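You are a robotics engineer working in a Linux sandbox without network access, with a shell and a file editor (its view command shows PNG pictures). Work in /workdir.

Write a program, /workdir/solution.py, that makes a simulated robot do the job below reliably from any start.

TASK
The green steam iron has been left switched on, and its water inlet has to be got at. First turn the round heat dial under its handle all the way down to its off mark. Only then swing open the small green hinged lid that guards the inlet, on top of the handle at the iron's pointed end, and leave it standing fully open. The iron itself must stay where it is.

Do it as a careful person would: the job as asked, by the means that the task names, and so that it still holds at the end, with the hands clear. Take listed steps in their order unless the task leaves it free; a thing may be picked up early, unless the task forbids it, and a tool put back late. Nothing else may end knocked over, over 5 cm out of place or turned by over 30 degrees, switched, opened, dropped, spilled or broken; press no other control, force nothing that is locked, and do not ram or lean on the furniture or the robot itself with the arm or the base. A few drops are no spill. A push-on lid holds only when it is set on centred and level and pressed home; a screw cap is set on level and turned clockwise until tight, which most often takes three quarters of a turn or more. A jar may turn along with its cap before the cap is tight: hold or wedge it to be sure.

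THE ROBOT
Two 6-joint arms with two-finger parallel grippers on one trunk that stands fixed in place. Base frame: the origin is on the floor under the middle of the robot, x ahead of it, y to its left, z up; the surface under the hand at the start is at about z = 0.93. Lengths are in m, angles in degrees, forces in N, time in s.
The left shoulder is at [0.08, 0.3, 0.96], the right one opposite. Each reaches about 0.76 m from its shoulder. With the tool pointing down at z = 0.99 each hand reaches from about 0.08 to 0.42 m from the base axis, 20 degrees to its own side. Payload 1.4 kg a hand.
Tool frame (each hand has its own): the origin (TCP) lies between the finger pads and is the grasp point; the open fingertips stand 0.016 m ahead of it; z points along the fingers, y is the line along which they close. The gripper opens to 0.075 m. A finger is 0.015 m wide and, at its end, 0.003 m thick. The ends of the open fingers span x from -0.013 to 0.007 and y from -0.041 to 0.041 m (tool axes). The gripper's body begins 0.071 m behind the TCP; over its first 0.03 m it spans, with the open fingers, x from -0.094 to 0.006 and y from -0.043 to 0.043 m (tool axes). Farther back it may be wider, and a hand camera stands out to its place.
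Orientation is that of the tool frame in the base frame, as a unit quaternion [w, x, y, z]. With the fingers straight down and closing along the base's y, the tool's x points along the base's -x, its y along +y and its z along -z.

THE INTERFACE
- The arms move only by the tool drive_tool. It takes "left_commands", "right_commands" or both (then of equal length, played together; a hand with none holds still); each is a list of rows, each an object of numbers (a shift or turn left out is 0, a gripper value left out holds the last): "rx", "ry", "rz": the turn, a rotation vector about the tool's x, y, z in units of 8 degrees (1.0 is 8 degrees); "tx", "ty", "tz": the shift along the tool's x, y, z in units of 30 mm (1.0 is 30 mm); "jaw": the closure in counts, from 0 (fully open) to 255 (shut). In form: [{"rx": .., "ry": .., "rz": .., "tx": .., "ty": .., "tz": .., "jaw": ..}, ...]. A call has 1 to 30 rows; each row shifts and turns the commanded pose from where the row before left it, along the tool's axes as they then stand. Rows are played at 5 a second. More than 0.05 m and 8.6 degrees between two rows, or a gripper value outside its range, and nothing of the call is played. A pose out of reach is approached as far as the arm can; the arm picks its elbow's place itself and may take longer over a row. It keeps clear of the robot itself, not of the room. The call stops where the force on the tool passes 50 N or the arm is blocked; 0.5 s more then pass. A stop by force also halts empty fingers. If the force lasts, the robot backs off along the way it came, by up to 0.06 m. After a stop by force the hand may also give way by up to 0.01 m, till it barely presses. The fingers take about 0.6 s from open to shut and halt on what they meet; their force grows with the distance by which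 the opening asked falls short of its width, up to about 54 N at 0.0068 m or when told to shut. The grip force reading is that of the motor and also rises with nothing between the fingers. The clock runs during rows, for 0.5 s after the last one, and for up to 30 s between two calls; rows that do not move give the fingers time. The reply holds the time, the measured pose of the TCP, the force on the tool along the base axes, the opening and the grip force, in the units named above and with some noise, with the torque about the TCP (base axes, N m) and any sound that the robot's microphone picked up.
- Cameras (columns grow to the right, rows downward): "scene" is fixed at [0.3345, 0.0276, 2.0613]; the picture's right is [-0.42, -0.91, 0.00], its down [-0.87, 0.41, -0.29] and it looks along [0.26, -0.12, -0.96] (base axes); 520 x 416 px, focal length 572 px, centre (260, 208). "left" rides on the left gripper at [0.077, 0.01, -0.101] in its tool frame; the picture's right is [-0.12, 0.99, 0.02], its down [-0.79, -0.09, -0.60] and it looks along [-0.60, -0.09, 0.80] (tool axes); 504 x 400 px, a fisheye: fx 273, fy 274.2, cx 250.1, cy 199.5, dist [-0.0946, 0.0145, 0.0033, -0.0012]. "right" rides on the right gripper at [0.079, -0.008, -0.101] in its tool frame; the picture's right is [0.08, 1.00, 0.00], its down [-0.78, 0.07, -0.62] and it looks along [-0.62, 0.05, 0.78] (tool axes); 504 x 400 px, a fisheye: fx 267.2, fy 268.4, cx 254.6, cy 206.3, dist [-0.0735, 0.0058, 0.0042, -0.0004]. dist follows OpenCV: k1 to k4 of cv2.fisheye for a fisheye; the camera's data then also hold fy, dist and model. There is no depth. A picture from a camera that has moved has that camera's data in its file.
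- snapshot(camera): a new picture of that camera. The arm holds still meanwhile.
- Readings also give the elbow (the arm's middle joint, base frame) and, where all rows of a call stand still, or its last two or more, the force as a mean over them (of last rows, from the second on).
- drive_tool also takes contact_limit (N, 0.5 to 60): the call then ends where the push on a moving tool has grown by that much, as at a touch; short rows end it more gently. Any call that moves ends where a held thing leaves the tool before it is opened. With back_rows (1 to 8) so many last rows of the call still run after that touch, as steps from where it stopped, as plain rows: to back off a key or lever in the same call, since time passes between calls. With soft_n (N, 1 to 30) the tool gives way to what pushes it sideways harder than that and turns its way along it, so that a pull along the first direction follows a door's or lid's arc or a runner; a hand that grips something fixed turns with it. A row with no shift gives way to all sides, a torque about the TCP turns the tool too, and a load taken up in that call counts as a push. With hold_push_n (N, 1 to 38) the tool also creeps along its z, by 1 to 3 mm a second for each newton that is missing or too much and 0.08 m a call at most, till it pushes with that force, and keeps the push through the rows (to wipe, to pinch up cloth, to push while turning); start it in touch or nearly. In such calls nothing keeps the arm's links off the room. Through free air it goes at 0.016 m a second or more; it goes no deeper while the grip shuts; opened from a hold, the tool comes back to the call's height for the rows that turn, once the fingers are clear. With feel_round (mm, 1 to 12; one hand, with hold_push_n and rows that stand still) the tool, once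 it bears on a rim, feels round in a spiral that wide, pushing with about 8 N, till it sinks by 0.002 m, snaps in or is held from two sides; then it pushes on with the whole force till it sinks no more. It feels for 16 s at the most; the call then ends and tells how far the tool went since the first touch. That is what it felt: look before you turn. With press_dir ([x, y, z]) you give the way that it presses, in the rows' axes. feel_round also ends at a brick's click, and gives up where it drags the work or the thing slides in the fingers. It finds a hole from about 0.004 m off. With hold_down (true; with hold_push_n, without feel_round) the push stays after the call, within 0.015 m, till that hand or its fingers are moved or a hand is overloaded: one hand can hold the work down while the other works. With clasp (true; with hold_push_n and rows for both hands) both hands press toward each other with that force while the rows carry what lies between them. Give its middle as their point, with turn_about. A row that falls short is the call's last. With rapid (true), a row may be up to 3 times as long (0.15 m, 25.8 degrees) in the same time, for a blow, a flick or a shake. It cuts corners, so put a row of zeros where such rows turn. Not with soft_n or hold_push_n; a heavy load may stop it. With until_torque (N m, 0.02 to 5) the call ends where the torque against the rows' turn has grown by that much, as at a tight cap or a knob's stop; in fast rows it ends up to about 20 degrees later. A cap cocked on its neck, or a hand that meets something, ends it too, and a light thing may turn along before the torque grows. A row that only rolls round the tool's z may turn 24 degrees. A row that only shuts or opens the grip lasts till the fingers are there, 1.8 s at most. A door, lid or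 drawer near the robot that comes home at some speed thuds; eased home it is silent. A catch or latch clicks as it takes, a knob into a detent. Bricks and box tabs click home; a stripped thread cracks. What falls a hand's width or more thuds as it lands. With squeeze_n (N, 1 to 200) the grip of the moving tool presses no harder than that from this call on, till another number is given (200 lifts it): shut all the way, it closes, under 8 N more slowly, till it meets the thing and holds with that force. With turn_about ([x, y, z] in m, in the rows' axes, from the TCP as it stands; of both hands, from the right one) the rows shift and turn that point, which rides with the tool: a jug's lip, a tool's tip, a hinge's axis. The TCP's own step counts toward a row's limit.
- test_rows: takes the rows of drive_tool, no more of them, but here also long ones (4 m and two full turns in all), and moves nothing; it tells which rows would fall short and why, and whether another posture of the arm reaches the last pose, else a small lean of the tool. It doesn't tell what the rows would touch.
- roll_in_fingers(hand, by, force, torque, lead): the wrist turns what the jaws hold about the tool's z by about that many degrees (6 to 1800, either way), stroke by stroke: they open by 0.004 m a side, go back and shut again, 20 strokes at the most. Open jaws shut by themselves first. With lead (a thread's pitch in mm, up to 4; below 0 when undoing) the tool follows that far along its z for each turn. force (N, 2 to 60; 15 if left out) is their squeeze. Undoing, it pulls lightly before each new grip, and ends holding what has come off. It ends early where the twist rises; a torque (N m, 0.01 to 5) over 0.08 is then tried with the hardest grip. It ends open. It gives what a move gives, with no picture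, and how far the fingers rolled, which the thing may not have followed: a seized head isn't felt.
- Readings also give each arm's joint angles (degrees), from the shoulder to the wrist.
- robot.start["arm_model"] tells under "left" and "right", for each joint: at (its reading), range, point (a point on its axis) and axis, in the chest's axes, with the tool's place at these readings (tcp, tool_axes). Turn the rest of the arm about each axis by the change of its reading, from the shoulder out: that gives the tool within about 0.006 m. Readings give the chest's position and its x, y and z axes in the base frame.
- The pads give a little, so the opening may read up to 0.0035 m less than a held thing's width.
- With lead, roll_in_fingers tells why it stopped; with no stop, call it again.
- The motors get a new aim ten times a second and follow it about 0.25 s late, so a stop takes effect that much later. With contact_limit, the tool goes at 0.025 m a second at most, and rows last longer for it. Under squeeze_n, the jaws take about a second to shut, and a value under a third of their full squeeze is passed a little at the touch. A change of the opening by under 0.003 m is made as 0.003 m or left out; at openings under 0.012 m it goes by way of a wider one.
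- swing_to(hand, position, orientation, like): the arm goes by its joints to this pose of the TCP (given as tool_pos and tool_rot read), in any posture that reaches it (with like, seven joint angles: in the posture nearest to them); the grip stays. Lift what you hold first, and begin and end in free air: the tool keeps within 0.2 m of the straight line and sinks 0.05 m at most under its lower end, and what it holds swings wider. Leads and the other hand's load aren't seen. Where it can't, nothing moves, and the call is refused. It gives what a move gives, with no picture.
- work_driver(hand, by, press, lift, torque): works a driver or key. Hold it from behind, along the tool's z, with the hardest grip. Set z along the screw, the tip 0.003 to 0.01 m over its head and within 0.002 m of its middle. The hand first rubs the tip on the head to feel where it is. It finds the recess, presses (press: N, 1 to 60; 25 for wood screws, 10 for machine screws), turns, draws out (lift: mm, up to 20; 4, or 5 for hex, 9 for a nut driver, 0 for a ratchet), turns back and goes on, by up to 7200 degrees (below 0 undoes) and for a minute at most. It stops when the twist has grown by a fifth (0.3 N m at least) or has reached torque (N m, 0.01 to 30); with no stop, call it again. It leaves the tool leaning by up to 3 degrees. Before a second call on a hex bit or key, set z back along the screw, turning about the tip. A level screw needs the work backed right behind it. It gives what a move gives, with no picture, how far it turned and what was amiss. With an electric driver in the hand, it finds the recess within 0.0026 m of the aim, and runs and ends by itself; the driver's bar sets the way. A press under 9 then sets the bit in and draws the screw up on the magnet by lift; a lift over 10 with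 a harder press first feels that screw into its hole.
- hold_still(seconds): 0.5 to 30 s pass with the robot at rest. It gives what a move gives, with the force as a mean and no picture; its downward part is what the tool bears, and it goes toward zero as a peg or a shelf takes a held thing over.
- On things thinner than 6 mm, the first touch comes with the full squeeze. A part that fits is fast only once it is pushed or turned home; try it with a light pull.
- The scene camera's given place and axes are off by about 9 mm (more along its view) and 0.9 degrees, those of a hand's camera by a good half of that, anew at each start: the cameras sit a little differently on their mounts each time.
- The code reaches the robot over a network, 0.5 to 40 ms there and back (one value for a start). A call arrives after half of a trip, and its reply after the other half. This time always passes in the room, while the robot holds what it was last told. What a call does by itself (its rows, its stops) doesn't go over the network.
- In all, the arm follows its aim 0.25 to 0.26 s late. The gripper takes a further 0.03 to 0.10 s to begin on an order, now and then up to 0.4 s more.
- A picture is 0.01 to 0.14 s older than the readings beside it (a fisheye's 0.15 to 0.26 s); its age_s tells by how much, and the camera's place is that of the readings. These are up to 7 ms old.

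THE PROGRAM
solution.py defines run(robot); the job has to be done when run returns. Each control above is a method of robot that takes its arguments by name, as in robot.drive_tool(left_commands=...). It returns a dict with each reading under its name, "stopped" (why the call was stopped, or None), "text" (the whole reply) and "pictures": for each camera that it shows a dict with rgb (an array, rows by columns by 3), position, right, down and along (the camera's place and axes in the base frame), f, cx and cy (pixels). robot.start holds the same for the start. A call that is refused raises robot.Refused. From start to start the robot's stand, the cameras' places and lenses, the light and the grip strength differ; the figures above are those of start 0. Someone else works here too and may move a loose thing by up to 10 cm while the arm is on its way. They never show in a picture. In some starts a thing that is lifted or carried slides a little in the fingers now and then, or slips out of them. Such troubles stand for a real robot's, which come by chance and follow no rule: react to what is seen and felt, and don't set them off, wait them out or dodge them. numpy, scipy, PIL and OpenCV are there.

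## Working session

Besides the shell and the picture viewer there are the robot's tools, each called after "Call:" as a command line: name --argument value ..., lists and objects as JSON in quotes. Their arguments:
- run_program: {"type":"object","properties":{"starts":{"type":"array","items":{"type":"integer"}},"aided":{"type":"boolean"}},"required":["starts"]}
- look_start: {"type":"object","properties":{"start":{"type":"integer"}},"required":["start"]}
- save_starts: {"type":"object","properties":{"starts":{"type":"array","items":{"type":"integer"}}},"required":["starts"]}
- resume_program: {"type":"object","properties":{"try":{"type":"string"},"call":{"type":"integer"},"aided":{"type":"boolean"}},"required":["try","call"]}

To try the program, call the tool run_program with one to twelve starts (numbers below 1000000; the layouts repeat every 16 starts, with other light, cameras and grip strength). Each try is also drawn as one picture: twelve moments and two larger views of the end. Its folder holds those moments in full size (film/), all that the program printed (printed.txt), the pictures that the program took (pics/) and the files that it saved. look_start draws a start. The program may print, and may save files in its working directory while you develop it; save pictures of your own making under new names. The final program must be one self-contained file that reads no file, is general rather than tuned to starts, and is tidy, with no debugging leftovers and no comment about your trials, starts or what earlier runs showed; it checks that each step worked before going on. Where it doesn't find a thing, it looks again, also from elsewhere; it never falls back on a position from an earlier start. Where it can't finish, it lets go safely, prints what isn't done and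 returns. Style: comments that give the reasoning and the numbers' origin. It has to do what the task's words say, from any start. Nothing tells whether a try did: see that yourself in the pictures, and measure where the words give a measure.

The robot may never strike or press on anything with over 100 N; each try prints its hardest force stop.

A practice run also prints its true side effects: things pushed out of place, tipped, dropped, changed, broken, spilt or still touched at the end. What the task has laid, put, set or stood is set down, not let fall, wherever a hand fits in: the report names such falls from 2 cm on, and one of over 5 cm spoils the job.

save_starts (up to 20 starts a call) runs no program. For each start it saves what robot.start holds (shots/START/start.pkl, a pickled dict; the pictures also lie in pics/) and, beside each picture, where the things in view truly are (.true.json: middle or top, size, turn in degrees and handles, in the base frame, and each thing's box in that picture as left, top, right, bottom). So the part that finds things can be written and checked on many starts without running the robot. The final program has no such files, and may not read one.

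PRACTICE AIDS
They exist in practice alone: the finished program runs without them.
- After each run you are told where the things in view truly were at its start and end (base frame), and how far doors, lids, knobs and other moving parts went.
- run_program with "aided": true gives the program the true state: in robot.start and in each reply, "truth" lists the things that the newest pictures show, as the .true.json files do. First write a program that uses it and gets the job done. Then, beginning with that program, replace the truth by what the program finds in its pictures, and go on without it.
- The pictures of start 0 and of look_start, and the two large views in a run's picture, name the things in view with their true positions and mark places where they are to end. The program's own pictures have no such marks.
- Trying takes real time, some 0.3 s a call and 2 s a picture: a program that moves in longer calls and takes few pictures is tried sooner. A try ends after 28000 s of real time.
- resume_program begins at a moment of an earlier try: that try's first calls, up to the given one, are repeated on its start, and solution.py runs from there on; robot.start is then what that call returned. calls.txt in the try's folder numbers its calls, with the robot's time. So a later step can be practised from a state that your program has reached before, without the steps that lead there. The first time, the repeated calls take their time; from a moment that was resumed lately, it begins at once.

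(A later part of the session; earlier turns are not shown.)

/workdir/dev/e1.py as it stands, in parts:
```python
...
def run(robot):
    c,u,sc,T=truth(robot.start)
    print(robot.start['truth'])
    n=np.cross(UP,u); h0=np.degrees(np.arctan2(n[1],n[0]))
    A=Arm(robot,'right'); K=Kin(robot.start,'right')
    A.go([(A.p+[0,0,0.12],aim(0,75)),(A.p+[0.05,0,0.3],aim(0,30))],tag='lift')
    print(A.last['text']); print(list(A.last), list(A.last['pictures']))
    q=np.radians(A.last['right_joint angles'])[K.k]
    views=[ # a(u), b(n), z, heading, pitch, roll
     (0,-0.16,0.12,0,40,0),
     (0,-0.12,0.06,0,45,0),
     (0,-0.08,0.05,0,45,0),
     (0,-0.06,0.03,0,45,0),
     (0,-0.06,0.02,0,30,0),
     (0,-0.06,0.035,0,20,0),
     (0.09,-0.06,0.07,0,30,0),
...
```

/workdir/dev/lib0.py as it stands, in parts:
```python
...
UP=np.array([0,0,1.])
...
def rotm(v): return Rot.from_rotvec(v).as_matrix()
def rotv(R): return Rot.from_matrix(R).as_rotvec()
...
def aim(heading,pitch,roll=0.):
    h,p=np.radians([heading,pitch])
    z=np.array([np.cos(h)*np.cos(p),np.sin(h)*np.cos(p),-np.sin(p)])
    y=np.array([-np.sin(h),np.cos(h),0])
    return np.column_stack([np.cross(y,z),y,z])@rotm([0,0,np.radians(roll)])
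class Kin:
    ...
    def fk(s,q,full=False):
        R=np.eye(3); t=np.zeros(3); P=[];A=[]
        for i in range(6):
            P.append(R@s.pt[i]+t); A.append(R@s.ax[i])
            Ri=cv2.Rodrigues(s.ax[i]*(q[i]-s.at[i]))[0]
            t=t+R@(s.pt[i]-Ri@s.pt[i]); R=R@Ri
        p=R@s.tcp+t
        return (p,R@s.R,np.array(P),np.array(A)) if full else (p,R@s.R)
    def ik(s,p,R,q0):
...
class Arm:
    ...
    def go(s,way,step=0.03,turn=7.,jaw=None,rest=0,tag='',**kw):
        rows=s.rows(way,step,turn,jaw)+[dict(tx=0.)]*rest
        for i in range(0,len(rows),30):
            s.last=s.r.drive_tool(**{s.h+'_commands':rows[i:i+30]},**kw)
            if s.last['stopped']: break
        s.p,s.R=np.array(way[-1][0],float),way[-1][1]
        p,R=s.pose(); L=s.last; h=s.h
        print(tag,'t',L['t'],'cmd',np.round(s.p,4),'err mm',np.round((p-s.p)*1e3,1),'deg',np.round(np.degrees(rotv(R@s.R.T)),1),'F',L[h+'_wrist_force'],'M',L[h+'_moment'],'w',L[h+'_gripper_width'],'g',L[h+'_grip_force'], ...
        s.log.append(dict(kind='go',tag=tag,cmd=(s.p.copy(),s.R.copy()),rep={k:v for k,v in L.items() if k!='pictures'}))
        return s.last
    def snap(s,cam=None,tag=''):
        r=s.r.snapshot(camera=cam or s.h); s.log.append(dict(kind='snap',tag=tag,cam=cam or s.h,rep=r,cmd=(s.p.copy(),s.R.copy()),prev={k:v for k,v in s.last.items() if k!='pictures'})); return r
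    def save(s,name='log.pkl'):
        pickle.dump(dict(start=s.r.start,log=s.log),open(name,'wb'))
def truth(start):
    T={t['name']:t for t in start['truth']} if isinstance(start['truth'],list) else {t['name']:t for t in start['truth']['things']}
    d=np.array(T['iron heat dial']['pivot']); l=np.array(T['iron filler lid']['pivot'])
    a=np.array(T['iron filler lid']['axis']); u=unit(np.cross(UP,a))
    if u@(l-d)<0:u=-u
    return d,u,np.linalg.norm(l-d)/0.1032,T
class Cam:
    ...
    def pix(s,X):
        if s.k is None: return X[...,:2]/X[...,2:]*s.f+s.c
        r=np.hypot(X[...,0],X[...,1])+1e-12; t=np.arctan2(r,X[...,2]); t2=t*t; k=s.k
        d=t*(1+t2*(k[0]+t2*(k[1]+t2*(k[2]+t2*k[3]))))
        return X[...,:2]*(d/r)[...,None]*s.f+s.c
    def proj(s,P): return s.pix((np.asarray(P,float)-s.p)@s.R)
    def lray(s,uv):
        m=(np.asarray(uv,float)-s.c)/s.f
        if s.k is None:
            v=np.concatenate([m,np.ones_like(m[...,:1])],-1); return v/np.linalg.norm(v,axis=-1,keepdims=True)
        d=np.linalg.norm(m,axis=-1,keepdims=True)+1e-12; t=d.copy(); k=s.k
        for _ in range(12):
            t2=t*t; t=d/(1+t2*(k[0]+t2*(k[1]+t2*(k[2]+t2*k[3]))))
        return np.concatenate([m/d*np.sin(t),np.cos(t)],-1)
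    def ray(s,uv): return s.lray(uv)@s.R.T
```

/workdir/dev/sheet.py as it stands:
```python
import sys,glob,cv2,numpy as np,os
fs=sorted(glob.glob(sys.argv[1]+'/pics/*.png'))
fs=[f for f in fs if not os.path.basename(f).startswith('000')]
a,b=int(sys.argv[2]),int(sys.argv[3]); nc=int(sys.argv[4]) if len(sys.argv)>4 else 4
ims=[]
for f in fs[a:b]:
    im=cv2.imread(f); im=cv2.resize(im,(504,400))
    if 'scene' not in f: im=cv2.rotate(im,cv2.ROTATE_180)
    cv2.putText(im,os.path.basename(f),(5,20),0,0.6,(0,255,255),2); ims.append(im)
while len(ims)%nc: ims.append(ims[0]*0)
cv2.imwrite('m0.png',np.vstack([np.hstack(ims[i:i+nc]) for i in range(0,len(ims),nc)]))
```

View /workdir/m0.png

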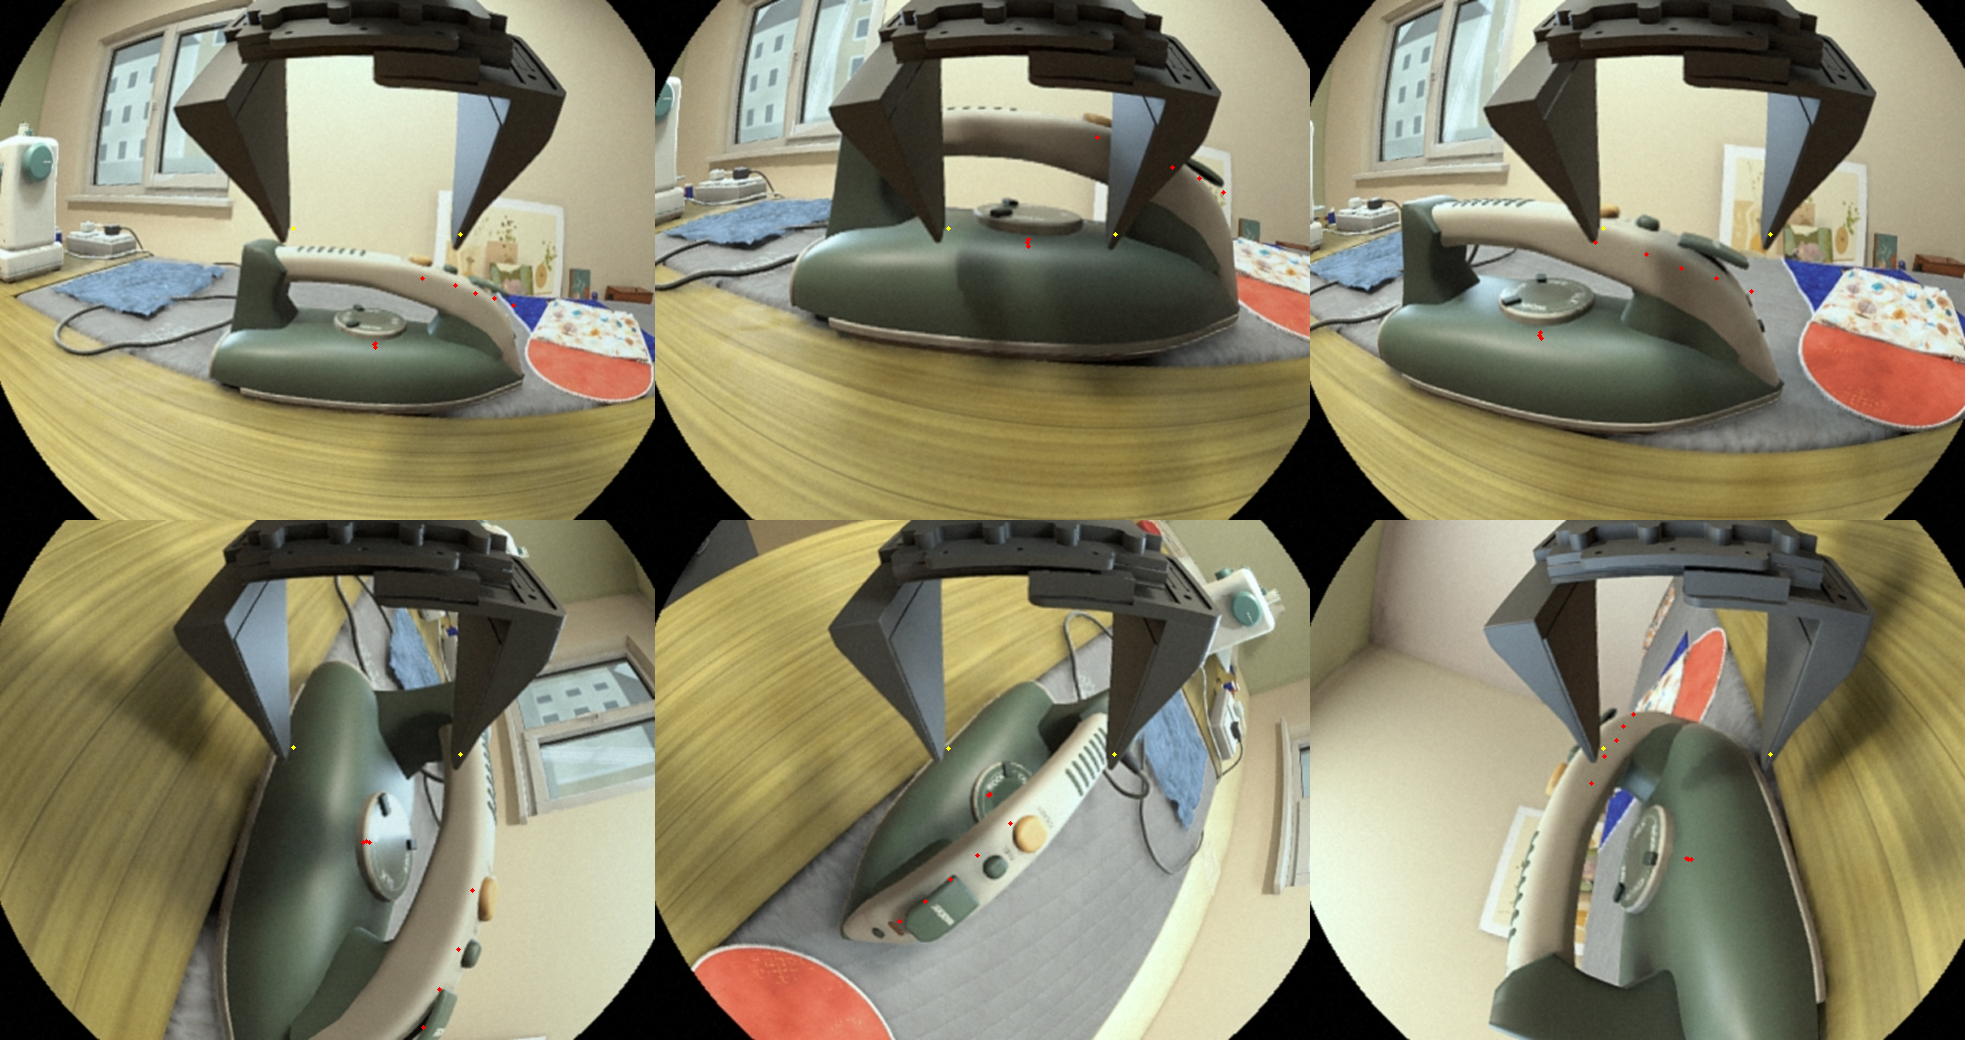

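View /workdir/m1.png

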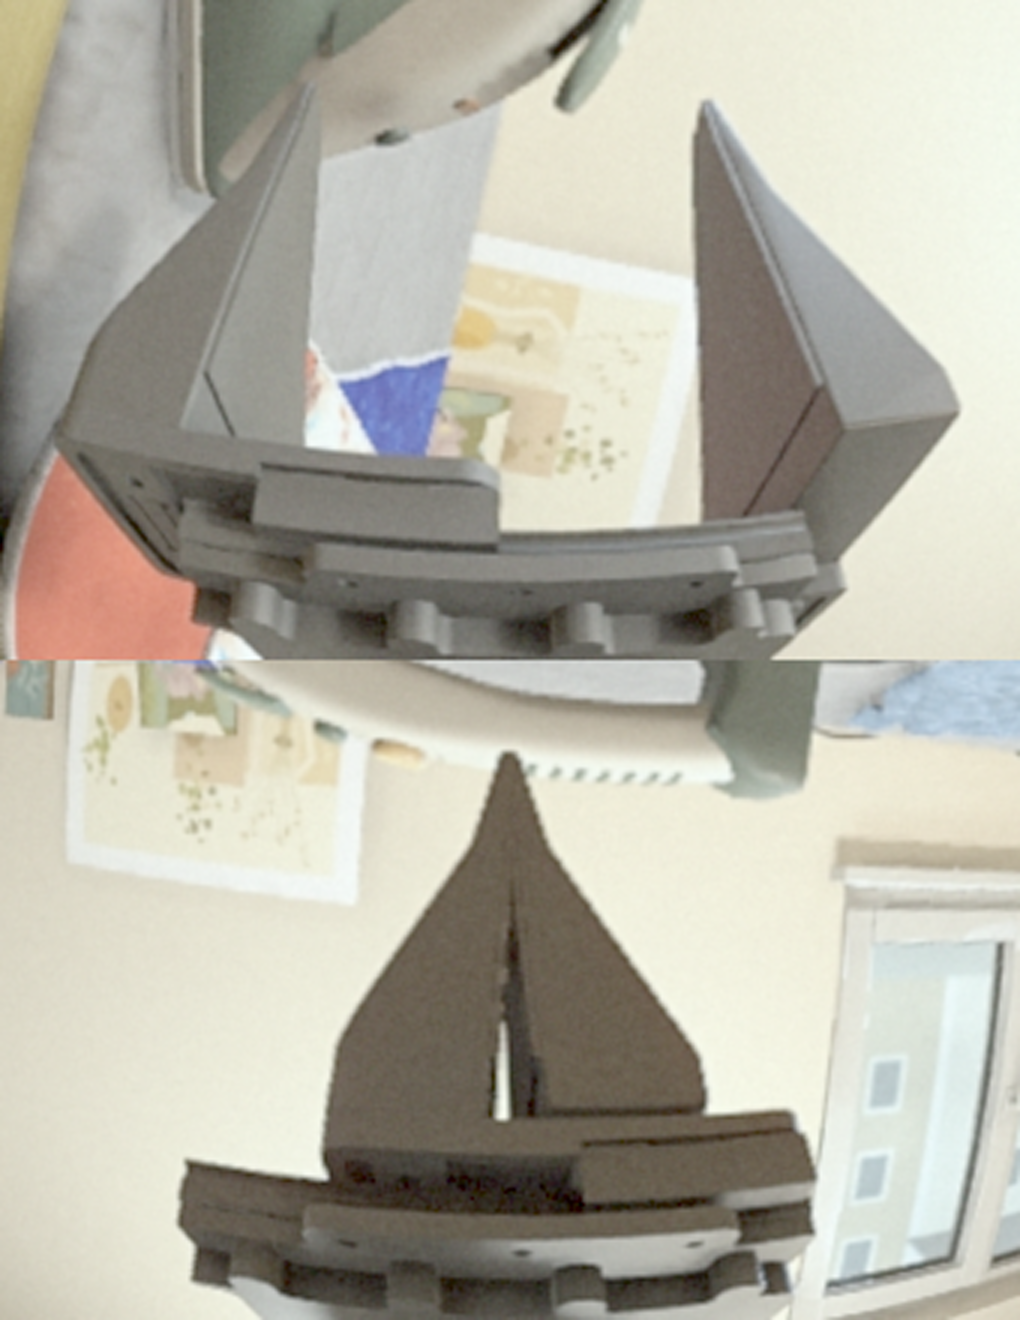

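```bash
cd /workdir && cat > dev/e2.py <<'E'
def joint_way(K,qa,qb):
    n=int(np.ceil(np.abs(qb-qa).max()/np.radians(6)))+1
    return [K.fk(qa+(qb-qa)*(i+1)/n) for i in range(n)]
def run(robot):
    c,u,sc,T=truth(robot.start)
    n=np.cross(UP,u); h0=np.degrees(np.arctan2(n[1],n[0]))
    hand='right' if c[1]<0 else 'left'
    A=Arm(robot,hand); K=Kin(robot.start,hand)
    A.go([(A.p+[0,0,0.12],aim(0,75)),(np.r_[A.p[:2]+[0.05,0],c[2]+0.17],aim(0,30))],tag='lift')
    q=np.radians(A.last[hand+'_joint angles'])[K.k]
    if hand=='right':
      views=[(0,-0.16,0.12,0,40,0),(0,-0.12,0.08,0,45,0),(-0.08,-0.12,0.08,-10,40,0),(-0.14,-0.10,0.09,-20,30,0),(-0.05,-0.11,0.06,0,25,0),(0.04,-0.10,0.06,0,25,0),(0.12,-0.08,0.08,15,25,0),(0.17,-0.07,0.09,40,30,0),(0.1,-0.07,0.12,20,45,0),(0.0,-0.07,0.13,10,45,0),
       (0.0,-0.12,0.10,10,35,-30),(0.0,-0.12,0.08,10,30,-60),(0.0,-0.12,0.06,0,25,-90),(0.0,-0.14,0.02,-10,10,-90),(0.0,-0.09,0.0,-10,5,-90),(-0.06,-0.10,0.02,-15,10,-90),(-0.12,-0.10,0.05,-20,15,-90),(-0.03,-0.06,0.03,0,20,-90),(0.0,-0.05,0.025,15,20,-100),(0.04,-0.06,0.04,0,10,-90),(0.08,-0.06,0.05,-15,0,-90),(0.12,-0.06,0.05,10,5,-90),(0.15,-0.05,0.06,30,10,-90),(0.1,-0.04,0.11,15,30,-100),(0.03,-0.04,0.12,5,40,-110),(-0.04,-0.04,0.12,0,35,-110),(-0.04,-0.10,0.14,0,30,-60),(0,-0.12,0.14,10,35,0),
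       (0.0,-0.12,0.10,15,35,30),(0.0,-0.12,0.08,20,30,60),(0.0,-0.12,0.06,25,25,90),(0.02,-0.14,0.02,35,10,90),(0.0,-0.09,0.0,30,5,90),(-0.08,-0.10,0.02,10,10,90),(-0.12,-0.09,0.06,-5,15,90),(0.0,-0.05,0.025,15,20,100),(0.05,-0.06,0.04,30,15,90),(0.12,-0.05,0.05,30,0,90),(0.14,-0.04,0.05,10,0,90),(0.16,-0.04,0.06,50,10,90),(0.14,-0.04,0.11,35,30,105),(0.05,-0.04,0.12,30,40,110),(-0.02,-0.04,0.12,20,40,110),(0,-0.12,0.14,10,35,40),(0,-0.16,0.12,0,40,0)]
    else:
      views=[(0,-0.22,0.14,-15,40,0),(0,-0.16,0.12,-15,35,0),(0.1,-0.14,0.10,-5,35,0),(0.08,-0.14,0.08,-15,20,-90),(0.08,-0.1,0.04,-15,10,-90),(0,-0.18,0.14,-15,35,0),(-0.08,-0.14,0.10,-15,15,90),(0,-0.22,0.14,-15,40,0)]
    for i,(a,b,z,h,p,r) in enumerate(views):
        q1,e=K.ik(c+a*u+b*n+z*UP,aim(h0+h,p,r),q)
        if e>0.002: print(i,'unreach',e); continue
        A.go(joint_way(K,q,q1) if i==0 else [K.fk(q1)],tag=f'v{i}',rest=1); q=q1
        A.snap(tag=f'v{i}')
        if i==0:
            for j in (85,170,255):
                A.go([(A.p,A.R)],jaw=j,rest=3); A.snap(tag=f'jaw{j}')
    A.snap('scene')
    A.save()
E
sed -i 's/^        print(tag,/        if VERB: print(tag,/; s/^UP=/VERB=False\nUP=/' dev/lib0.py
cat dev/lib0.py dev/e2.py > solution.py
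```

```text
(no output)
```

Call:
run_program --starts '[7,4,9]' --aided true

```text
start 7: the program ran to its end; ended at 81 s after 98 calls; force stops 0; side effects: none; picture: runs/004_start7/film.png
truly, at the start (base frame, m): iron heat dial middle [0.202, -0.835, 1.012], turned to 90.0 degrees (shut 0.0, open 270.0); iron filler lid middle [0.092, -0.841, 1.058], turned to 15.0 degrees (shut 0.0, open 85.0)
truly, at the end (base frame, m): iron heat dial middle [0.202, -0.835, 1.012], turned to 90.0 degrees (shut 0.0, open 270.0); iron filler lid middle [0.092, -0.841, 1.058], turned to 15.0 degrees (shut 0.0, open 85.0); iron steam button middle [0.162, -0.837, 1.076], slid to -0.0 (shut 0.0, open 0.005); iron spray button middle [0.132, -0.839, 1.07], slid to -0.0 (shut 0.0, open 0.005); steam iron middle [0.183, -0.836, 1.012], turned -177.0 degrees
truly, parts that move: iron heat dial turns from 0 (shut) to 270 (open) degrees: 90 at the start, 90 to 90 on the way, 90 at the end; iron filler lid turns from 0 (shut) to 85 (open) degrees: 15 at the start, 15 to 15 on the way, 15 at the end; iron steam button slides from 0 (shut) to 5 (open) mm: -0 at the start, -0 to -0 on the way, -0 at the end; iron spray button slides from 0 (shut) to 5 (open) mm: -0 at the start, -0 to -0 on the way, -0 at the end

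start 4: the program ran to its end; ended at 29 s after 24 calls; force stops 0; side effects: none; picture: runs/004_start4/film.png
truly, at the start (base frame, m): iron heat dial middle [0.652, 0.044, 0.879], turned to 90.0 degrees (shut 0.0, open 270.0); iron filler lid middle [0.656, -0.053, 0.92], turned to 15.0 degrees (shut 0.0, open 85.0); measuring jug middle [0.497, -0.381, 0.89], turned 75.0 degrees; mobile phone middle [0.418, 0.604, 0.825], turned -59.0 degrees; steam iron middle [0.653, 0.028, 0.88], turned -88.0 degrees; iron cord middle [0.778, 0.29, 0.856]; iron steam button middle [0.653, 0.009, 0.936], slid to -0.0 (shut 0.0, open 0.004); iron spray button middle [0.654, -0.017, 0.931], slid to -0.0 (shut 0.0, open 0.004); lining piece middle [0.797, 0.43, 0.822], its own corners [[0.645, 0.53, 0.822], [0.672, 0.308, 0.822], [0.94, 0.339, 0.824], [0.915, 0.555, 0.822]], 96% lying open
truly, at the end (base frame, m): iron heat dial middle [0.652, 0.044, 0.879], turned to 90.0 degrees (shut 0.0, open 270.0); iron filler lid middle [0.656, -0.053, 0.92], turned to 15.0 degrees (shut 0.0, open 85.0); measuring jug middle [0.497, -0.381, 0.89], turned 75.0 degrees; iron steam button middle [0.653, 0.009, 0.936], slid to -0.0 (shut 0.0, open 0.004); iron spray button middle [0.654, -0.017, 0.931], slid to -0.0 (shut 0.0, open 0.004); steam iron middle [0.653, 0.028, 0.88], turned -88.0 degrees
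truly, parts that move: iron heat dial turns from 0 (shut) to 270 (open) degrees: 90 at the start, 90 to 90 on the way, 90 at the end; iron filler lid turns from 0 (shut) to 85 (open) degrees: 15 at the start, 15 to 15 on the way, 15 at the end; iron steam button slides from 0 (shut) to 4 (open) mm: -0 at the start, -0 to -0 on the way, -0 at the end; iron spray button slides from 0 (shut) to 4 (open) mm: -0 at the start, -0 to -0 on the way, -0 at the end; handwheel turns from 0 (shut) to 360 (open) degrees: 0 at the start, 0 to 0 on the way, 0 at the end; stitch length dial turns from 0 (shut) to 120 (open) degrees: 60 at the start, 60 to 60 on the way, 60 at the end

start 9: the program ran to its end; ended at 29 s after 24 calls; force stops 0; side effects: none; picture: runs/004_start9/film.png
truly, at the start (base frame, m): iron heat dial middle [0.722, 0.036, 0.886], turned to 90.0 degrees (shut 0.0, open 270.0); iron filler lid middle [0.719, -0.062, 0.926], turned to 15.0 degrees (shut 0.0, open 85.0); measuring jug middle [0.548, -0.244, 0.896], turned 61.0 degrees; mobile phone middle [0.548, 0.602, 0.832], turned -125.0 degrees; steam iron middle [0.722, 0.02, 0.886], turned -92.0 degrees; iron cord middle [0.838, 0.286, 0.865]; iron steam button middle [0.721, 0.001, 0.943], slid to -0.0 (shut 0.0, open 0.004)
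truly, at the end (base frame, m): iron heat dial middle [0.722, 0.036, 0.886], turned to 90.0 degrees (shut 0.0, open 270.0); iron filler lid middle [0.719, -0.062, 0.926], turned to 15.0 degrees (shut 0.0, open 85.0); iron steam button middle [0.721, 0.001, 0.943], slid to -0.0 (shut 0.0, open 0.004); measuring jug middle [0.548, -0.244, 0.896], turned 61.0 degrees; iron spray button middle [0.72, -0.026, 0.937], slid to -0.0 (shut 0.0, open 0.004); steam iron middle [0.722, 0.02, 0.886], turned -92.0 degrees; iron cord middle [0.838, 0.286, 0.865]
truly, parts that move: iron heat dial turns from 0 (shut) to 270 (open) degrees: 90 at the start, 90 to 90 on the way, 90 at the end; iron filler lid turns from 0 (shut) to 85 (open) degrees: 15 at the start, 15 to 15 on the way, 15 at the end; iron steam button slides from 0 (shut) to 4 (open) mm: -0 at the start, -0 to -0 on the way, -0 at the end; iron spray button slides from 0 (shut) to 4 (open) mm: -0 at the start, -0 to -0 on the way, -0 at the end
```

```bash
cd /workdir; cat runs/004_start7/printed.txt; python3 dev/sheet.py runs/004_start4 3 12 3; cat runs/004_start4/calls.txt | head
```

```text
1 2.8 s drive_tool
2 6.5 s drive_tool
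3 6.5 s snapshot
4 8.0 s drive_tool
5 8.1 s snapshot
6 9.6 s drive_tool
7 9.6 s snapshot
8 11.2 s drive_tool
9 11.2 s snapshot
10 12.5 s drive_tool
```

View /workdir/m0.png

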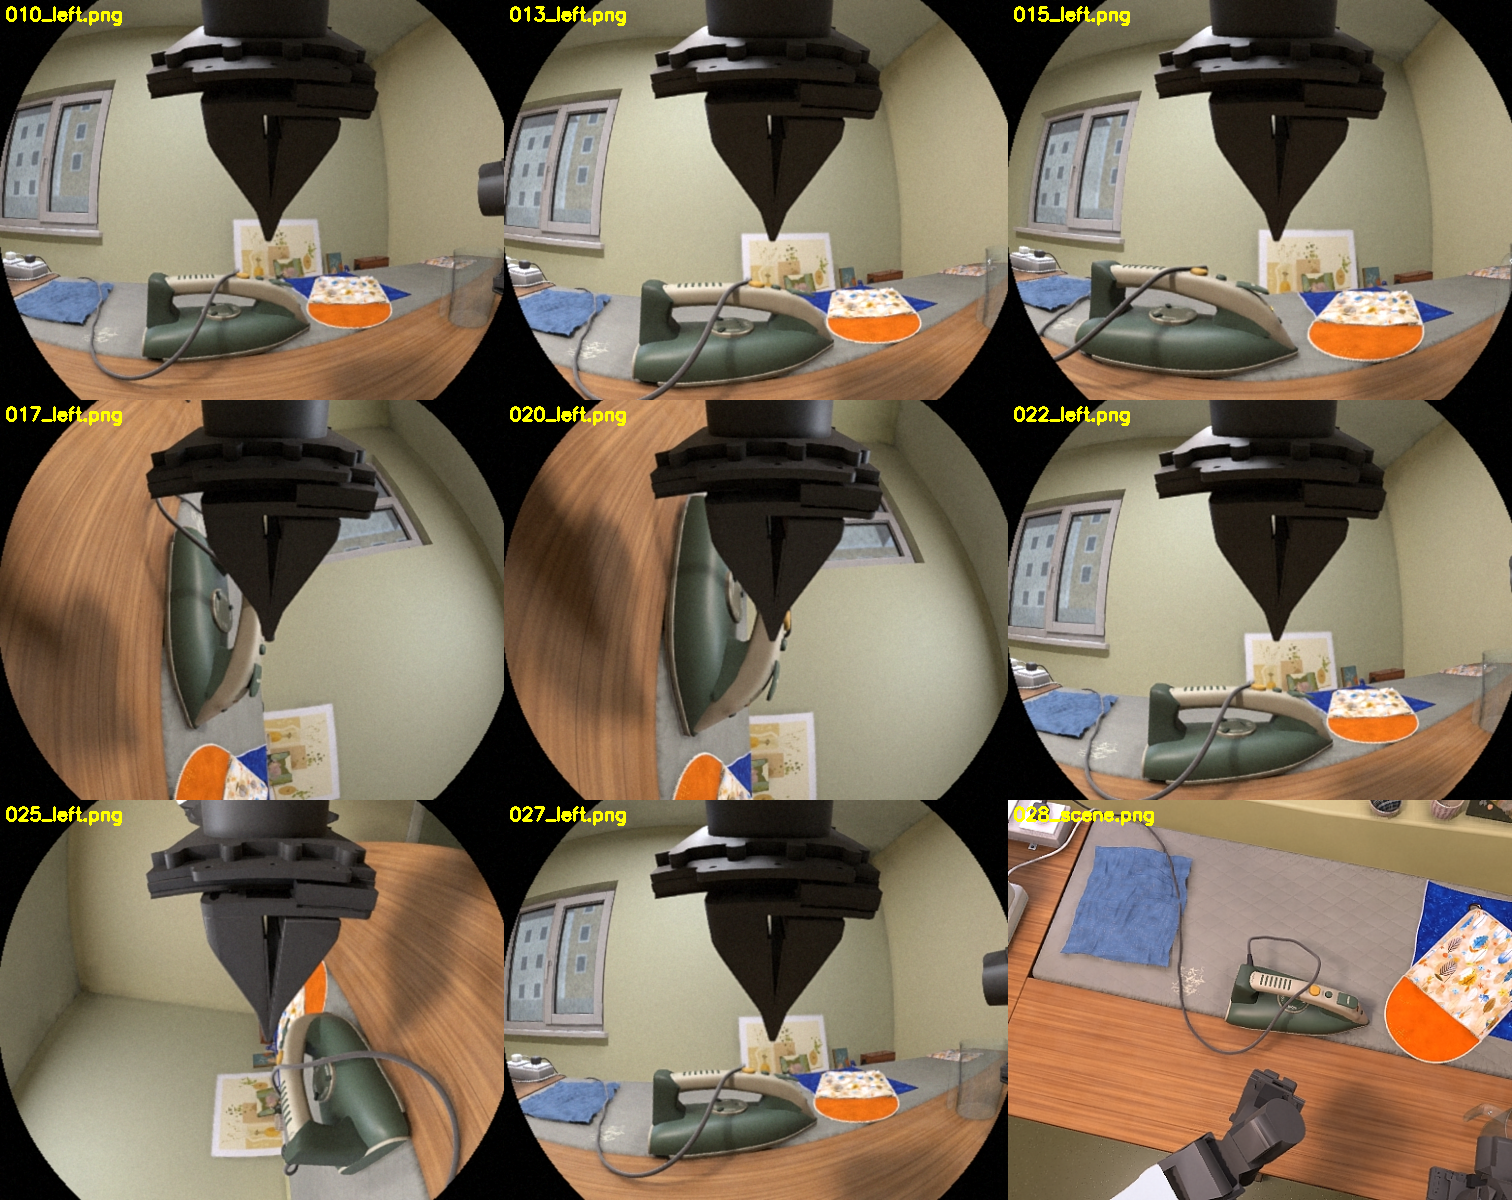

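```bash
cd /workdir && cat > dev/sfm1.py <<'E'
import sys; sys.path.insert(0,'dev')
from lib0 import *
D=pickle.load(open('runs/004_start7/log.pkl','rb'))
S=[l for l in D['log'] if l['kind']=='snap' and l['cam']!='scene'][3:]
C=[Cam(l['rep']['pictures']['right']) for l in S]
G=np.array([cv2.cvtColor(c.rgb,cv2.COLOR_RGB2GRAY) for c in C])
mask=((G.max(0)>135)).astype(np.uint8)
mask[300:,90:340]=0
mask=cv2.morphologyEx(mask,cv2.MORPH_OPEN,np.ones((25,25)))
mask=cv2.erode(mask,np.ones((9,9)))
cv2.imwrite('m1.png',np.hstack([mask*255,G.max(0)]))
sift=cv2.SIFT_create(contrastThreshold=0.015)
F=[]
for g,c in zip(G,C):
    k,d=sift.detectAndCompute(cv2.resize(g,None,fx=2,fy=2,interpolation=cv2.INTER_CUBIC),cv2.resize(mask,None,fx=2,fy=2))
    ok=[i for i,x in enumerate(k) if x.size>3.5]
    uv=(np.array([k[i].pt for i in ok])-0.25+0.5)/2-0.5; d=d[ok]
    d=np.sqrt(d/d.sum(1,keepdims=True))
    F.append((uv,d.astype(np.float32)))
print([len(f[0]) for f in F])
M={}
for i in range(len(C)):
    for j in range(i+1,len(C)):
        s=F[i][1]@F[j][1].T; dd=np.sqrt(np.maximum(2-2*s,0))
        a=dd.argmin(1); b=dd.argmin(0); p=np.partition(dd,1,axis=1)
        ok=np.where((b[a]==np.arange(len(a)))&(p[:,0]<0.75*p[:,1]))[0]
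        if len(ok)<20: continue
        r1=C[i].lray(F[i][0][ok]); r2=C[j].lray(F[j][0][a[ok]])
        E,m=cv2.findEssentialMat(r1[:,:2]/r1[:,2:],r2[:,:2]/r2[:,2:],np.eye(3),cv2.RANSAC,0.999,0.005)
        if m is None or m.sum()<18: continue
        m=m.ravel()>0; M[i,j]=np.c_[ok[m],a[ok[m]]]
print(len(M))
pickle.dump((F,M),open('dev/sfm_m.pkl','wb'))
E
time python3 dev/sfm1.py
cat > dev/sfm2.py <<'E'
import sys; sys.path.insert(0,'dev')
from lib0 import *
import scipy.sparse as sp, scipy.sparse.linalg as spl
from scipy.sparse.csgraph import connected_components
D=pickle.load(open('runs/004_start7/log.pkl','rb'))
S=[l for l in D['log'] if l['kind']=='snap' and l['cam']!='scene'][3:]
C=[Cam(l['rep']['pictures']['right']) for l in S]
F,M=pickle.load(open('dev/sfm_m.pkl','rb'))
off=np.cumsum([0]+[len(f[0]) for f in F]); N=off[-1]
e=np.vstack([m+[off[i],off[j]] for (i,j),m in M.items()])
n,lab=connected_components(sp.coo_matrix((np.ones(len(e)),(e[:,0],e[:,1])),(N,N)),directed=False)
cam=np.concatenate([np.full(len(f[0]),i) for i,f in enumerate(F)]); UV=np.vstack([f[0] for f in F])
cnt=np.bincount(lab); oc=[];op=[];ou=[];X=[]
for t in np.where(cnt>=4)[0]:
    idx=np.where(lab==t)[0]; cs=cam[idx]
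    idx=idx[np.bincount(cs)[cs]==1]; cs=cam[idx]
    if len(idx)<4: continue
    P=np.array([C[c].p for c in cs])
    if np.ptp(P,axis=0).max()<0.05: continue
    r=C[cs[0]].ray(UV[idx[0]]); cand=P[0]+np.geomspace(.08,4,60)[:,None]*r
    err=np.array([np.linalg.norm(C[c].proj(cand)-UV[k],axis=1) for c,k in zip(cs,idx)]).mean(0)
    if err.min()>25: continue
    oc+=list(cs);op+=[len(X)]*len(cs);ou+=list(UV[idx]);X.append(cand[err.argmin()])
oc=np.array(oc);op=np.array(op);ou=np.array(ou);X=np.array(X);print(len(X),len(oc),np.bincount(oc))
P0=np.array([c.p for c in C]);R0=np.array([c.R for c in C]);P=P0.copy();R=R0.copy();nc=len(C)
K=C[0]; f0=K.f.copy(); c0=K.c.copy(); k0=np.array(K.k); intr=np.zeros(5)
def setK(v): K.f=f0+v[:2]; K.c=c0+v[2:4]; K.k=k0+[v[4]*0.01,0,0,0]
for it in range(50):
    setK(intr)
    L=np.einsum('ni,nij->nj',X[op]-P[oc],R[oc]); u=K.pix(L); r=u-ou
    JL=np.stack([(K.pix(L+1e-6*np.eye(3)[k])-u)/1e-6 for k in range(3)],-1)
    JX=np.einsum('nak,nik->nai',JL,R[oc]); d=X[op]-P[oc]
    Jw=np.cross(JX,d[:,None,:])
    JK=[]
    for k in range(5):
        setK(intr+1e-3*np.eye(5)[k]); JK.append((K.pix(L)-u)/1e-3)
    JK=np.stack(JK,-1)
    s=max(0.5,10*0.75**it); w=1/np.sqrt(1+(r**2).sum(1)/s**2)/0.4
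    J=np.concatenate([-JX,Jw,JX,JK],-1)*w[:,None,None]
    cols=np.concatenate([oc[:,None]*6+np.arange(6),nc*6+5+op[:,None]*3+np.arange(3),np.tile(nc*6+np.arange(5),(len(oc),1))],1)
    A=sp.csr_matrix((J.ravel(),(np.repeat(np.arange(2*len(oc)),14),np.repeat(cols[:,None],2,1).ravel())),(2*len(oc),nc*6+5+3*len(X)))
    pw=np.r_[np.tile([1/.005]*3+[1/.05]*3,nc),[1/3. if it>15 else 100]*5,np.full(3*len(X),0.5)]**2
    pr=np.r_[np.c_[P-P0,rotv(R@R0.transpose(0,2,1))].ravel(),intr,np.zeros(3*len(X))]
    H=(A.T@A+sp.diags(pw)).tocsc(); H=H+sp.diags(H.diagonal()*(1e-3 if it<12 else 1e-8))
    dx=-spl.spsolve(H,A.T@(r*w[:,None]).ravel()+pw*pr,permc_spec='MMD_AT_PLUS_A')
    dc=dx[:nc*6].reshape(-1,6); P+=dc[:,:3]; R=rotm(dc[:,3:])@R; intr+=dx[nc*6:nc*6+5]; X+=np.clip(dx[nc*6+5:].reshape(-1,3),-.2,.2)
    if it%7==0: print(it,np.percentile(np.linalg.norm(r,axis=1),[50,75,90]),intr)
pickle.dump((P,R,X,intr),open('dev/sfm_r.pkl','wb'))
np.set_printoptions(suppress=True,precision=1,linewidth=150)
for i in range(nc): print(S[i]['tag'],(P[i]-P0[i])*1e3,np.degrees(rotv(R[i]@R0[i].T)),S[i]['prev']['right_joint angles'])
E
time python3 dev/sfm2.py
```

```text
[1587, 1568, 1384, 1196, 1124, 1172, 1166, 1071, 1469, 1408, 1525, 1319, 1192, 1054, 745, 775, 880, 804, 734, 728, 733, 696, 754, 1081, 1201, 1217, 1371, 1379, 1521, 1337, 1029, 1032, 786, 664, 670, 564, 681, 491, 456, 693, 968, 939, 963, 1463, 1604]
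375
987 7182 [457 403 232 111 150 148 196  86 293 382 298 154 138 120  64  73 127  92
  29  94 167  63  26  15  19  14 208 426 419 280 181 136  64  35   0  32
  94  32  24  70 124 125 122 366 493]
0 [ 3.14294757  6.01370361 11.07514224] [ 0.03631523 -0.02450133 -0.00589347  0.01048816 -0.03103353]
7 [0.44045743 0.87027955 1.80937276] [ 0.01756887 -0.01389335  0.00116011  0.00280632 -0.02647739]
14 [0.35169305 0.84092332 2.12117829] [ 5.36450660e-03 -5.44434035e-03 -1.65333786e-05  8.92253411e-04
 -1.30527139e-02]
21 [0.32095384 0.77344959 1.99417437] [ 0.63510712  0.49743129  0.07131302  0.11449618 -0.15583827]
28 [0.31819966 0.77789009 2.04290423] [ 0.6565646   0.51600724  0.07128755  0.12271422 -0.15811788]
35 [0.31752916 0.76915252 2.00505789] [ 0.67064901  0.5299402   0.06834497  0.12635576 -0.15761918]
42 [0.31772389 0.77207197 2.04719512] [ 0.66834786  0.52770489  0.06900896  0.12869273 -0.15850394]
49 [0.31674322 0.76745779 2.00430037] [ 0.66827208  0.52529134  0.06570381  0.1267715  -0.15777226]
jaw255 [-8.3  2.1  2.2] [0.5 1.8 0.8] [-65.8, -1.2, 0.0, 82.6, 50.5, 105.6, 13.7]
v1 [-7.1  1.3  3.9] [0.6 1.5 1. ] [-68.6, 8.1, 0.0, 79.0, 49.5, 102.8, 13.1]
v2 [-8.7  0.7  6.7] [0.6 2.2 0.6] [-54.5, 15.4, 0.0, 71.9, 50.7, 120.7, 30.0]
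v3 [-8.3  0.4  8.5] [0.6 2.6 0.1] [-45.3, 29.5, 0.0, 53.6, 56.5, 139.1, 42.1]
v4 [-5.5 -0.5  2. ] [ 0.5  2.3 -0.2] [-58.7, 0.9, 0.0, 105.4, 12.2, 115.2, 12.5]
v5 [-3.8  2.6 -1.2] [ 0.9  1.6 -0.3] [-74.0, -3.8, 0.0, 110.4, 9.7, 101.7, 5.5]
v6 [-3.1  2.1 -6.2] [ 0.4  0.6 -0.5] [-94.2, -0.4, 0.0, 101.8, 15.2, 70.0, -9.7]
v7 [-2.2 -1.5 -9.5] [-0.5 -0.3  0.2] [-106.8, 19.8, 0.0, 68.0, 51.1, 41.6, -40.7]
v8 [-9.5  0.4 -1.7] [0.4 0.5 0.8] [-89.9, 23.1, 0.0, 48.9, 65.0, 73.4, -17.2]
v9 [-11.    0.1   4.1] [0.4 1.3 0.8] [-73.0, 27.0, 0.0, 40.8, 66.6, 92.4, 2.1]
v10 [-7.2 -1.   5.4] [0.2 1.8 0.1] [-67.0, 0.3, 0.0, 91.1, 34.6, 97.9, -24.0]
v11 [-2.7 -1.4  8.3] [ 0.   2.1 -0.3] [-63.5, -4.8, 0.0, 106.9, 19.6, 101.1, -52.9]
v12 [ 3.1 -0.8 10.1] [ 0.2  2.4 -0.7] [-57.9, -5.1, 0.0, 118.9, 4.1, 115.4, -76.5]
v13 [ 7.9  0.3 10.6] [ 0.6  2.6 -1.7] [-50.8, 1.8, 0.0, 136.7, -34.6, 134.8, -79.3]
v14 [10.3  0.9 10.6] [ 0.9  2.4 -1.8] [-55.3, 16.2, 0.0, 132.9, -51.8, 131.0, -85.3]
v15 [ 7.4 -0.9 14.5] [ 0.7  2.8 -1.6] [-46.4, 17.6, 0.0, 117.0, -27.8, 143.9, -76.0]
v16 [ 5.6 -2.5 18.5] [ 0.5  3.1 -1.2] [-40.3, 26.0, 0.0, 89.6, 7.9, 151.9, -59.7]
v17 [ 5.9 -1.3 12. ] [ 0.3  2.6 -0.9] [-57.2, 12.0, 0.0, 113.8, -12.1, 117.8, -78.7]
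v18 [ 6.5 -1.1  7.6] [-0.1  1.8 -1.1] [-68.0, 7.2, 0.0, 123.0, -19.4, 93.3, -98.5]
v19 [5.8 1.7 7.2] [ 0.7  2.  -1.7] [-67.4, 7.0, 0.0, 127.9, -33.4, 108.9, -86.7]
v20 [10.3  3.1  6.5] [ 1.7  1.6 -2. ] [-67.6, 12.5, 0.0, 128.8, -51.1, 123.3, -89.4]
v21 [ 6.   4.1 -1.5] [ 0.5  0.8 -2. ] [-86.0, 2.8, 0.0, 135.8, -43.4, 80.9, -90.8]
v22 [ 2.1  3.4 -4.9] [-0.7 -0.2 -1.8] [-101.0, 3.7, 0.0, 125.1, -25.3, 46.8, -99.5]
v23 [1.8 2.4 2.2] [-0.6  1.1 -0.6] [-84.9, 2.2, 0.0, 99.2, 19.1, 78.5, -106.4]
v24 [ 2.1 -2.1  5.6] [0.  1.7 0.3] [-70.3, 11.4, 0.0, 79.5, 39.2, 98.4, -102.9]
v25 [ 3.  -2.1 12.2] [0.  2.5 0. ] [-58.7, 17.0, 0.0, 75.7, 36.0, 112.2, -93.3]
v26 [-5.1 -1.3 11.5] [ 0.3  2.5 -0.3] [-55.9, 9.4, 0.0, 78.2, 36.7, 116.0, -43.5]
v27 [-9.2  0.9  1.2] [0.3 1.7 0.3] [-70.7, 3.8, 0.0, 76.8, 44.9, 94.8, 3.1]
v28 [-6.8  1.6 -3.3] [0.1 1.4 0.4] [-76.3, -0.1, 0.0, 91.6, 34.5, 86.1, 26.9]
v29 [-2.9  1.3 -7.7] [-0.2  1.1  0.1] [-81.5, -4.7, 0.0, 107.1, 19.2, 77.3, 52.3]
v30 [ 1.6  0.4 -9.7] [-0.5  0.8 -0.3] [-85.6, -5.5, 0.0, 120.5, 2.9, 68.2, 79.1]
v31 [  7.5  -5.  -11.4] [-1.2 -0.  -1.7] [-94.5, -0.2, 0.0, 139.2, -35.4, 47.9, 80.5]
v32 [  6.8  -7.  -11.5] [-0.7 -0.  -1.6] [-89.3, 13.4, 0.0, 136.8, -53.7, 57.5, 86.5]
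v33 [  6.2  -3.9 -10.3] [-0.2  2.  -1.3] [-64.6, 4.2, 0.0, 137.6, -41.0, 101.6, 92.0]
v34 [0. 0. 0.] [0. 0. 0.] [-52.4, 4.7, 0.0, 118.9, -15.2, 127.3, 101.7]
v35 [ 5.8 -0.7 -8.3] [ 0.   1.1 -0.6] [-82.6, 7.5, 0.0, 122.7, -19.2, 80.0, 96.7]
v36 [  3.8  -1.8 -10.9] [-0.6 -0.  -1. ] [-95.9, 10.4, 0.0, 117.5, -18.9, 52.6, 78.4]
v37 [  8.   -5.3 -14.5] [-1.1 -0.8 -1.9] [-106.5, 20.2, 0.0, 118.4, -48.7, 40.5, 89.6]
v38 [  5.8  -4.4 -15. ] [ 0.3 -0.4 -1.5] [-103.6, 15.5, 0.0, 126.3, -51.4, 63.0, 90.1]
v39 [  4.9  -1.4 -17.3] [-1.5 -1.3 -1.1] [-111.9, 33.6, 0.0, 78.1, 13.9, 18.0, 55.8]
v40 [ -2.9   4.1 -12.8] [-0.5 -0.6  0. ] [-107.4, 26.1, 0.0, 67.8, 42.7, 44.0, 68.6]
v41 [-3.9  5.1 -6.8] [-0.3  0.   0.6] [-93.3, 21.7, 0.0, 66.1, 49.0, 62.4, 84.3]
v42 [-2.7  3.3 -4.9] [-0.1  0.8  0.5] [-80.4, 16.1, 0.0, 74.4, 41.4, 79.1, 101.0]
v43 [-8.7  2.4 -4.1] [0.4 1.2 0.2] [-76.2, 1.6, 0.0, 81.1, 43.0, 90.0, 41.1]
v44 [-8.8  1.2  2.2] [0.6 1.7 0.5] [-66.1, -0.4, 0.0, 81.9, 50.3, 105.0, 14.1]
real	0m25.008s
user	0m44.218s
sys	0m0.715s

real	0m13.895s
user	0m13.567s
sys	0m0.492s
```

```bash
cd /workdir && cat > dev/sfm3.py <<'E'
import sys; sys.path.insert(0,'dev')
from lib0 import *
from scipy.optimize import least_squares
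np.set_printoptions(suppress=True,precision=2,linewidth=150)
D=pickle.load(open('runs/004_start7/log.pkl','rb'))
S=[l for l in D['log'] if l['kind']=='snap' and l['cam']!='scene'][3:]
C=[Cam(l['rep']['pictures']['right']) for l in S]
P,R,X,intr=pickle.load(open('dev/sfm_r.pkl','rb'))
K=Kin(D['start'],'right'); Q=np.radians([l['prev']['right_joint angles'] for l in S])[:,K.k]
loc=[];tau=[]
for q,c in zip(Q,C):
    p,Rt,PP,AA=K.fk(q,True); loc.append((Rt.T@(c.p-p),Rt.T@c.R))
    coms=[(PP[1]+PP[2])/2,(PP[2]+PP[3])/2,PP[4],PP[5],p+Rt@[-.04,0,-.09]]; ms=[1.3,.9,.4,.4,.6]
    tau.append([sum(m*np.cross(cm-PP[j],[0,0,-9.8])@AA[j] for k,(cm,m) in enumerate(zip(coms,ms)) if k+1>=j) for j in range(6)])
tau=np.array(tau)
ok=[i for i in range(len(C)) if i!=34]
def res(x,full=False):
    G=rotm(x[:3]); c0=P.mean(0); out=[];poses=[]
    for i in range(len(C)):
        p,Rt=K.fk(Q[i]+x[7:13]+tau[i]*x[19:25]); cp=p+Rt@(loc[i][0]+x[13:16]); cR=Rt@rotm(x[16:19])@loc[i][1]
        gp=c0+x[3:6]+(1+x[6])*G@(P[i]-c0); gR=G@R[i]
        poses.append((gp,gR,cp,cR))
        if i in ok: out.append(np.r_[(gp-cp)*1e3,np.degrees(rotv(gR@cR.T))*4])
    if full: return np.array(out),poses
    return np.r_[np.ravel(out),x[7:13]/0.03,x[13:16]/.004,x[16:19]/.007,x[19:25]/np.array([.002,.002,.002,.02,.02,.02]),x[:3]/.1]
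r=least_squares(res,np.zeros(25),loss='soft_l1'); x=r.x
print('gauge',np.degrees(x[:3]),x[3:6]*1e3,x[6]); print('joff',np.degrees(x[7:13])); print('cam',x[13:16]*1e3,np.degrees(x[16:19])); print('sag deg/Nm',np.degrees(x[19:25]),tau.mean(0))
o,poses=res(x,True); o[:,3:]/=4; print(o.std(0)); print(o[::3])
pickle.dump(poses,open('dev/sfm_p.pkl','wb'))
c,u,sc,T=truth(D['start']); n=np.cross(UP,u)
def warp(i,O,e1,e2,xr,yr,k=4000):
    cam=C[i]; cam.p,cam.R=poses[i][:2]
    xs=np.arange(xr[0],xr[1],1/k); ys=np.arange(yr[1],yr[0],-1/k)
    W=O+xs[None,:,None]*e1+ys[:,None,None]*e2; uv=cam.proj(W).astype(np.float32)
    im=cv2.remap(cam.rgb[:,:,::-1],uv[...,0],uv[...,1],cv2.INTER_CUBIC); im=(255*(im/255.)**.7).astype(np.uint8)
    for a in np.arange(xr[0],xr[1],.01):
        for b in np.arange(yr[0],yr[1],.01):
            big=round(a*100)%5==0 and round(b*100)%5==0
            cv2.circle(im,(int((a-xr[0])*k),int((yr[1]-b)*k)),3 if big else 1,(0,0,255),-1)
    return im
ims=[warp(i,c,u,UP,(-.15,.19),(-.07,.08),2900) for i in (4,5,6,14,17,20,32,37)]
cv2.imwrite('m0.png',np.vstack([np.hstack(ims[i:i+2]) for i in range(0,8,2)]))
E
python3 dev/sfm3.py
```

```text
gauge [1.98 2.89 0.74] [-7.03  6.4  -4.83] 0.005503900228273401
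joff [-0.06  0.14  0.5   1.42  1.4  -3.44]
cam [ 0.13 -3.53 -5.92] [-0.07  0.25 -0.02]
sag deg/Nm [0.   0.06 0.02 0.32 0.64 0.21] [ 0.    6.77  5.54  1.36 -0.01  0.  ]
[0.77 0.47 0.55 0.14 0.07 0.12]
[[ 0.65  0.39  0.44  0.09  0.03  0.21]
 [-0.29  0.13 -0.38 -0.1  -0.06 -0.1 ]
 [ 0.64 -0.04 -0.    0.    0.01  0.  ]
 [-0.19  0.01  0.35  0.03 -0.05  0.06]
 [-0.74  0.04  0.61  0.02 -0.01 -0.03]
 [-1.07 -0.11 -0.21 -0.13 -0.06  0.08]
 [ 0.92 -0.66 -0.12  0.12 -0.06 -0.04]
 [ 0.4   0.47 -0.11  0.05 -0.08  0.05]
 [-0.49 -0.41 -1.69 -0.19 -0.09  0.07]
 [ 0.56  0.01  0.18  0.08  0.12  0.14]
 [ 0.05 -0.03 -0.21  0.03  0.11  0.01]
 [ 0.47  1.16 -1.41 -0.07  0.12 -0.08]
 [ 1.21 -0.09 -0.41 -0.22  0.07 -0.02]
 [-1.38 -0.26 -0.17  0.02 -0.07 -0.1 ]
 [-0.48 -0.84  0.39  0.09 -0.02 -0.14]]
```

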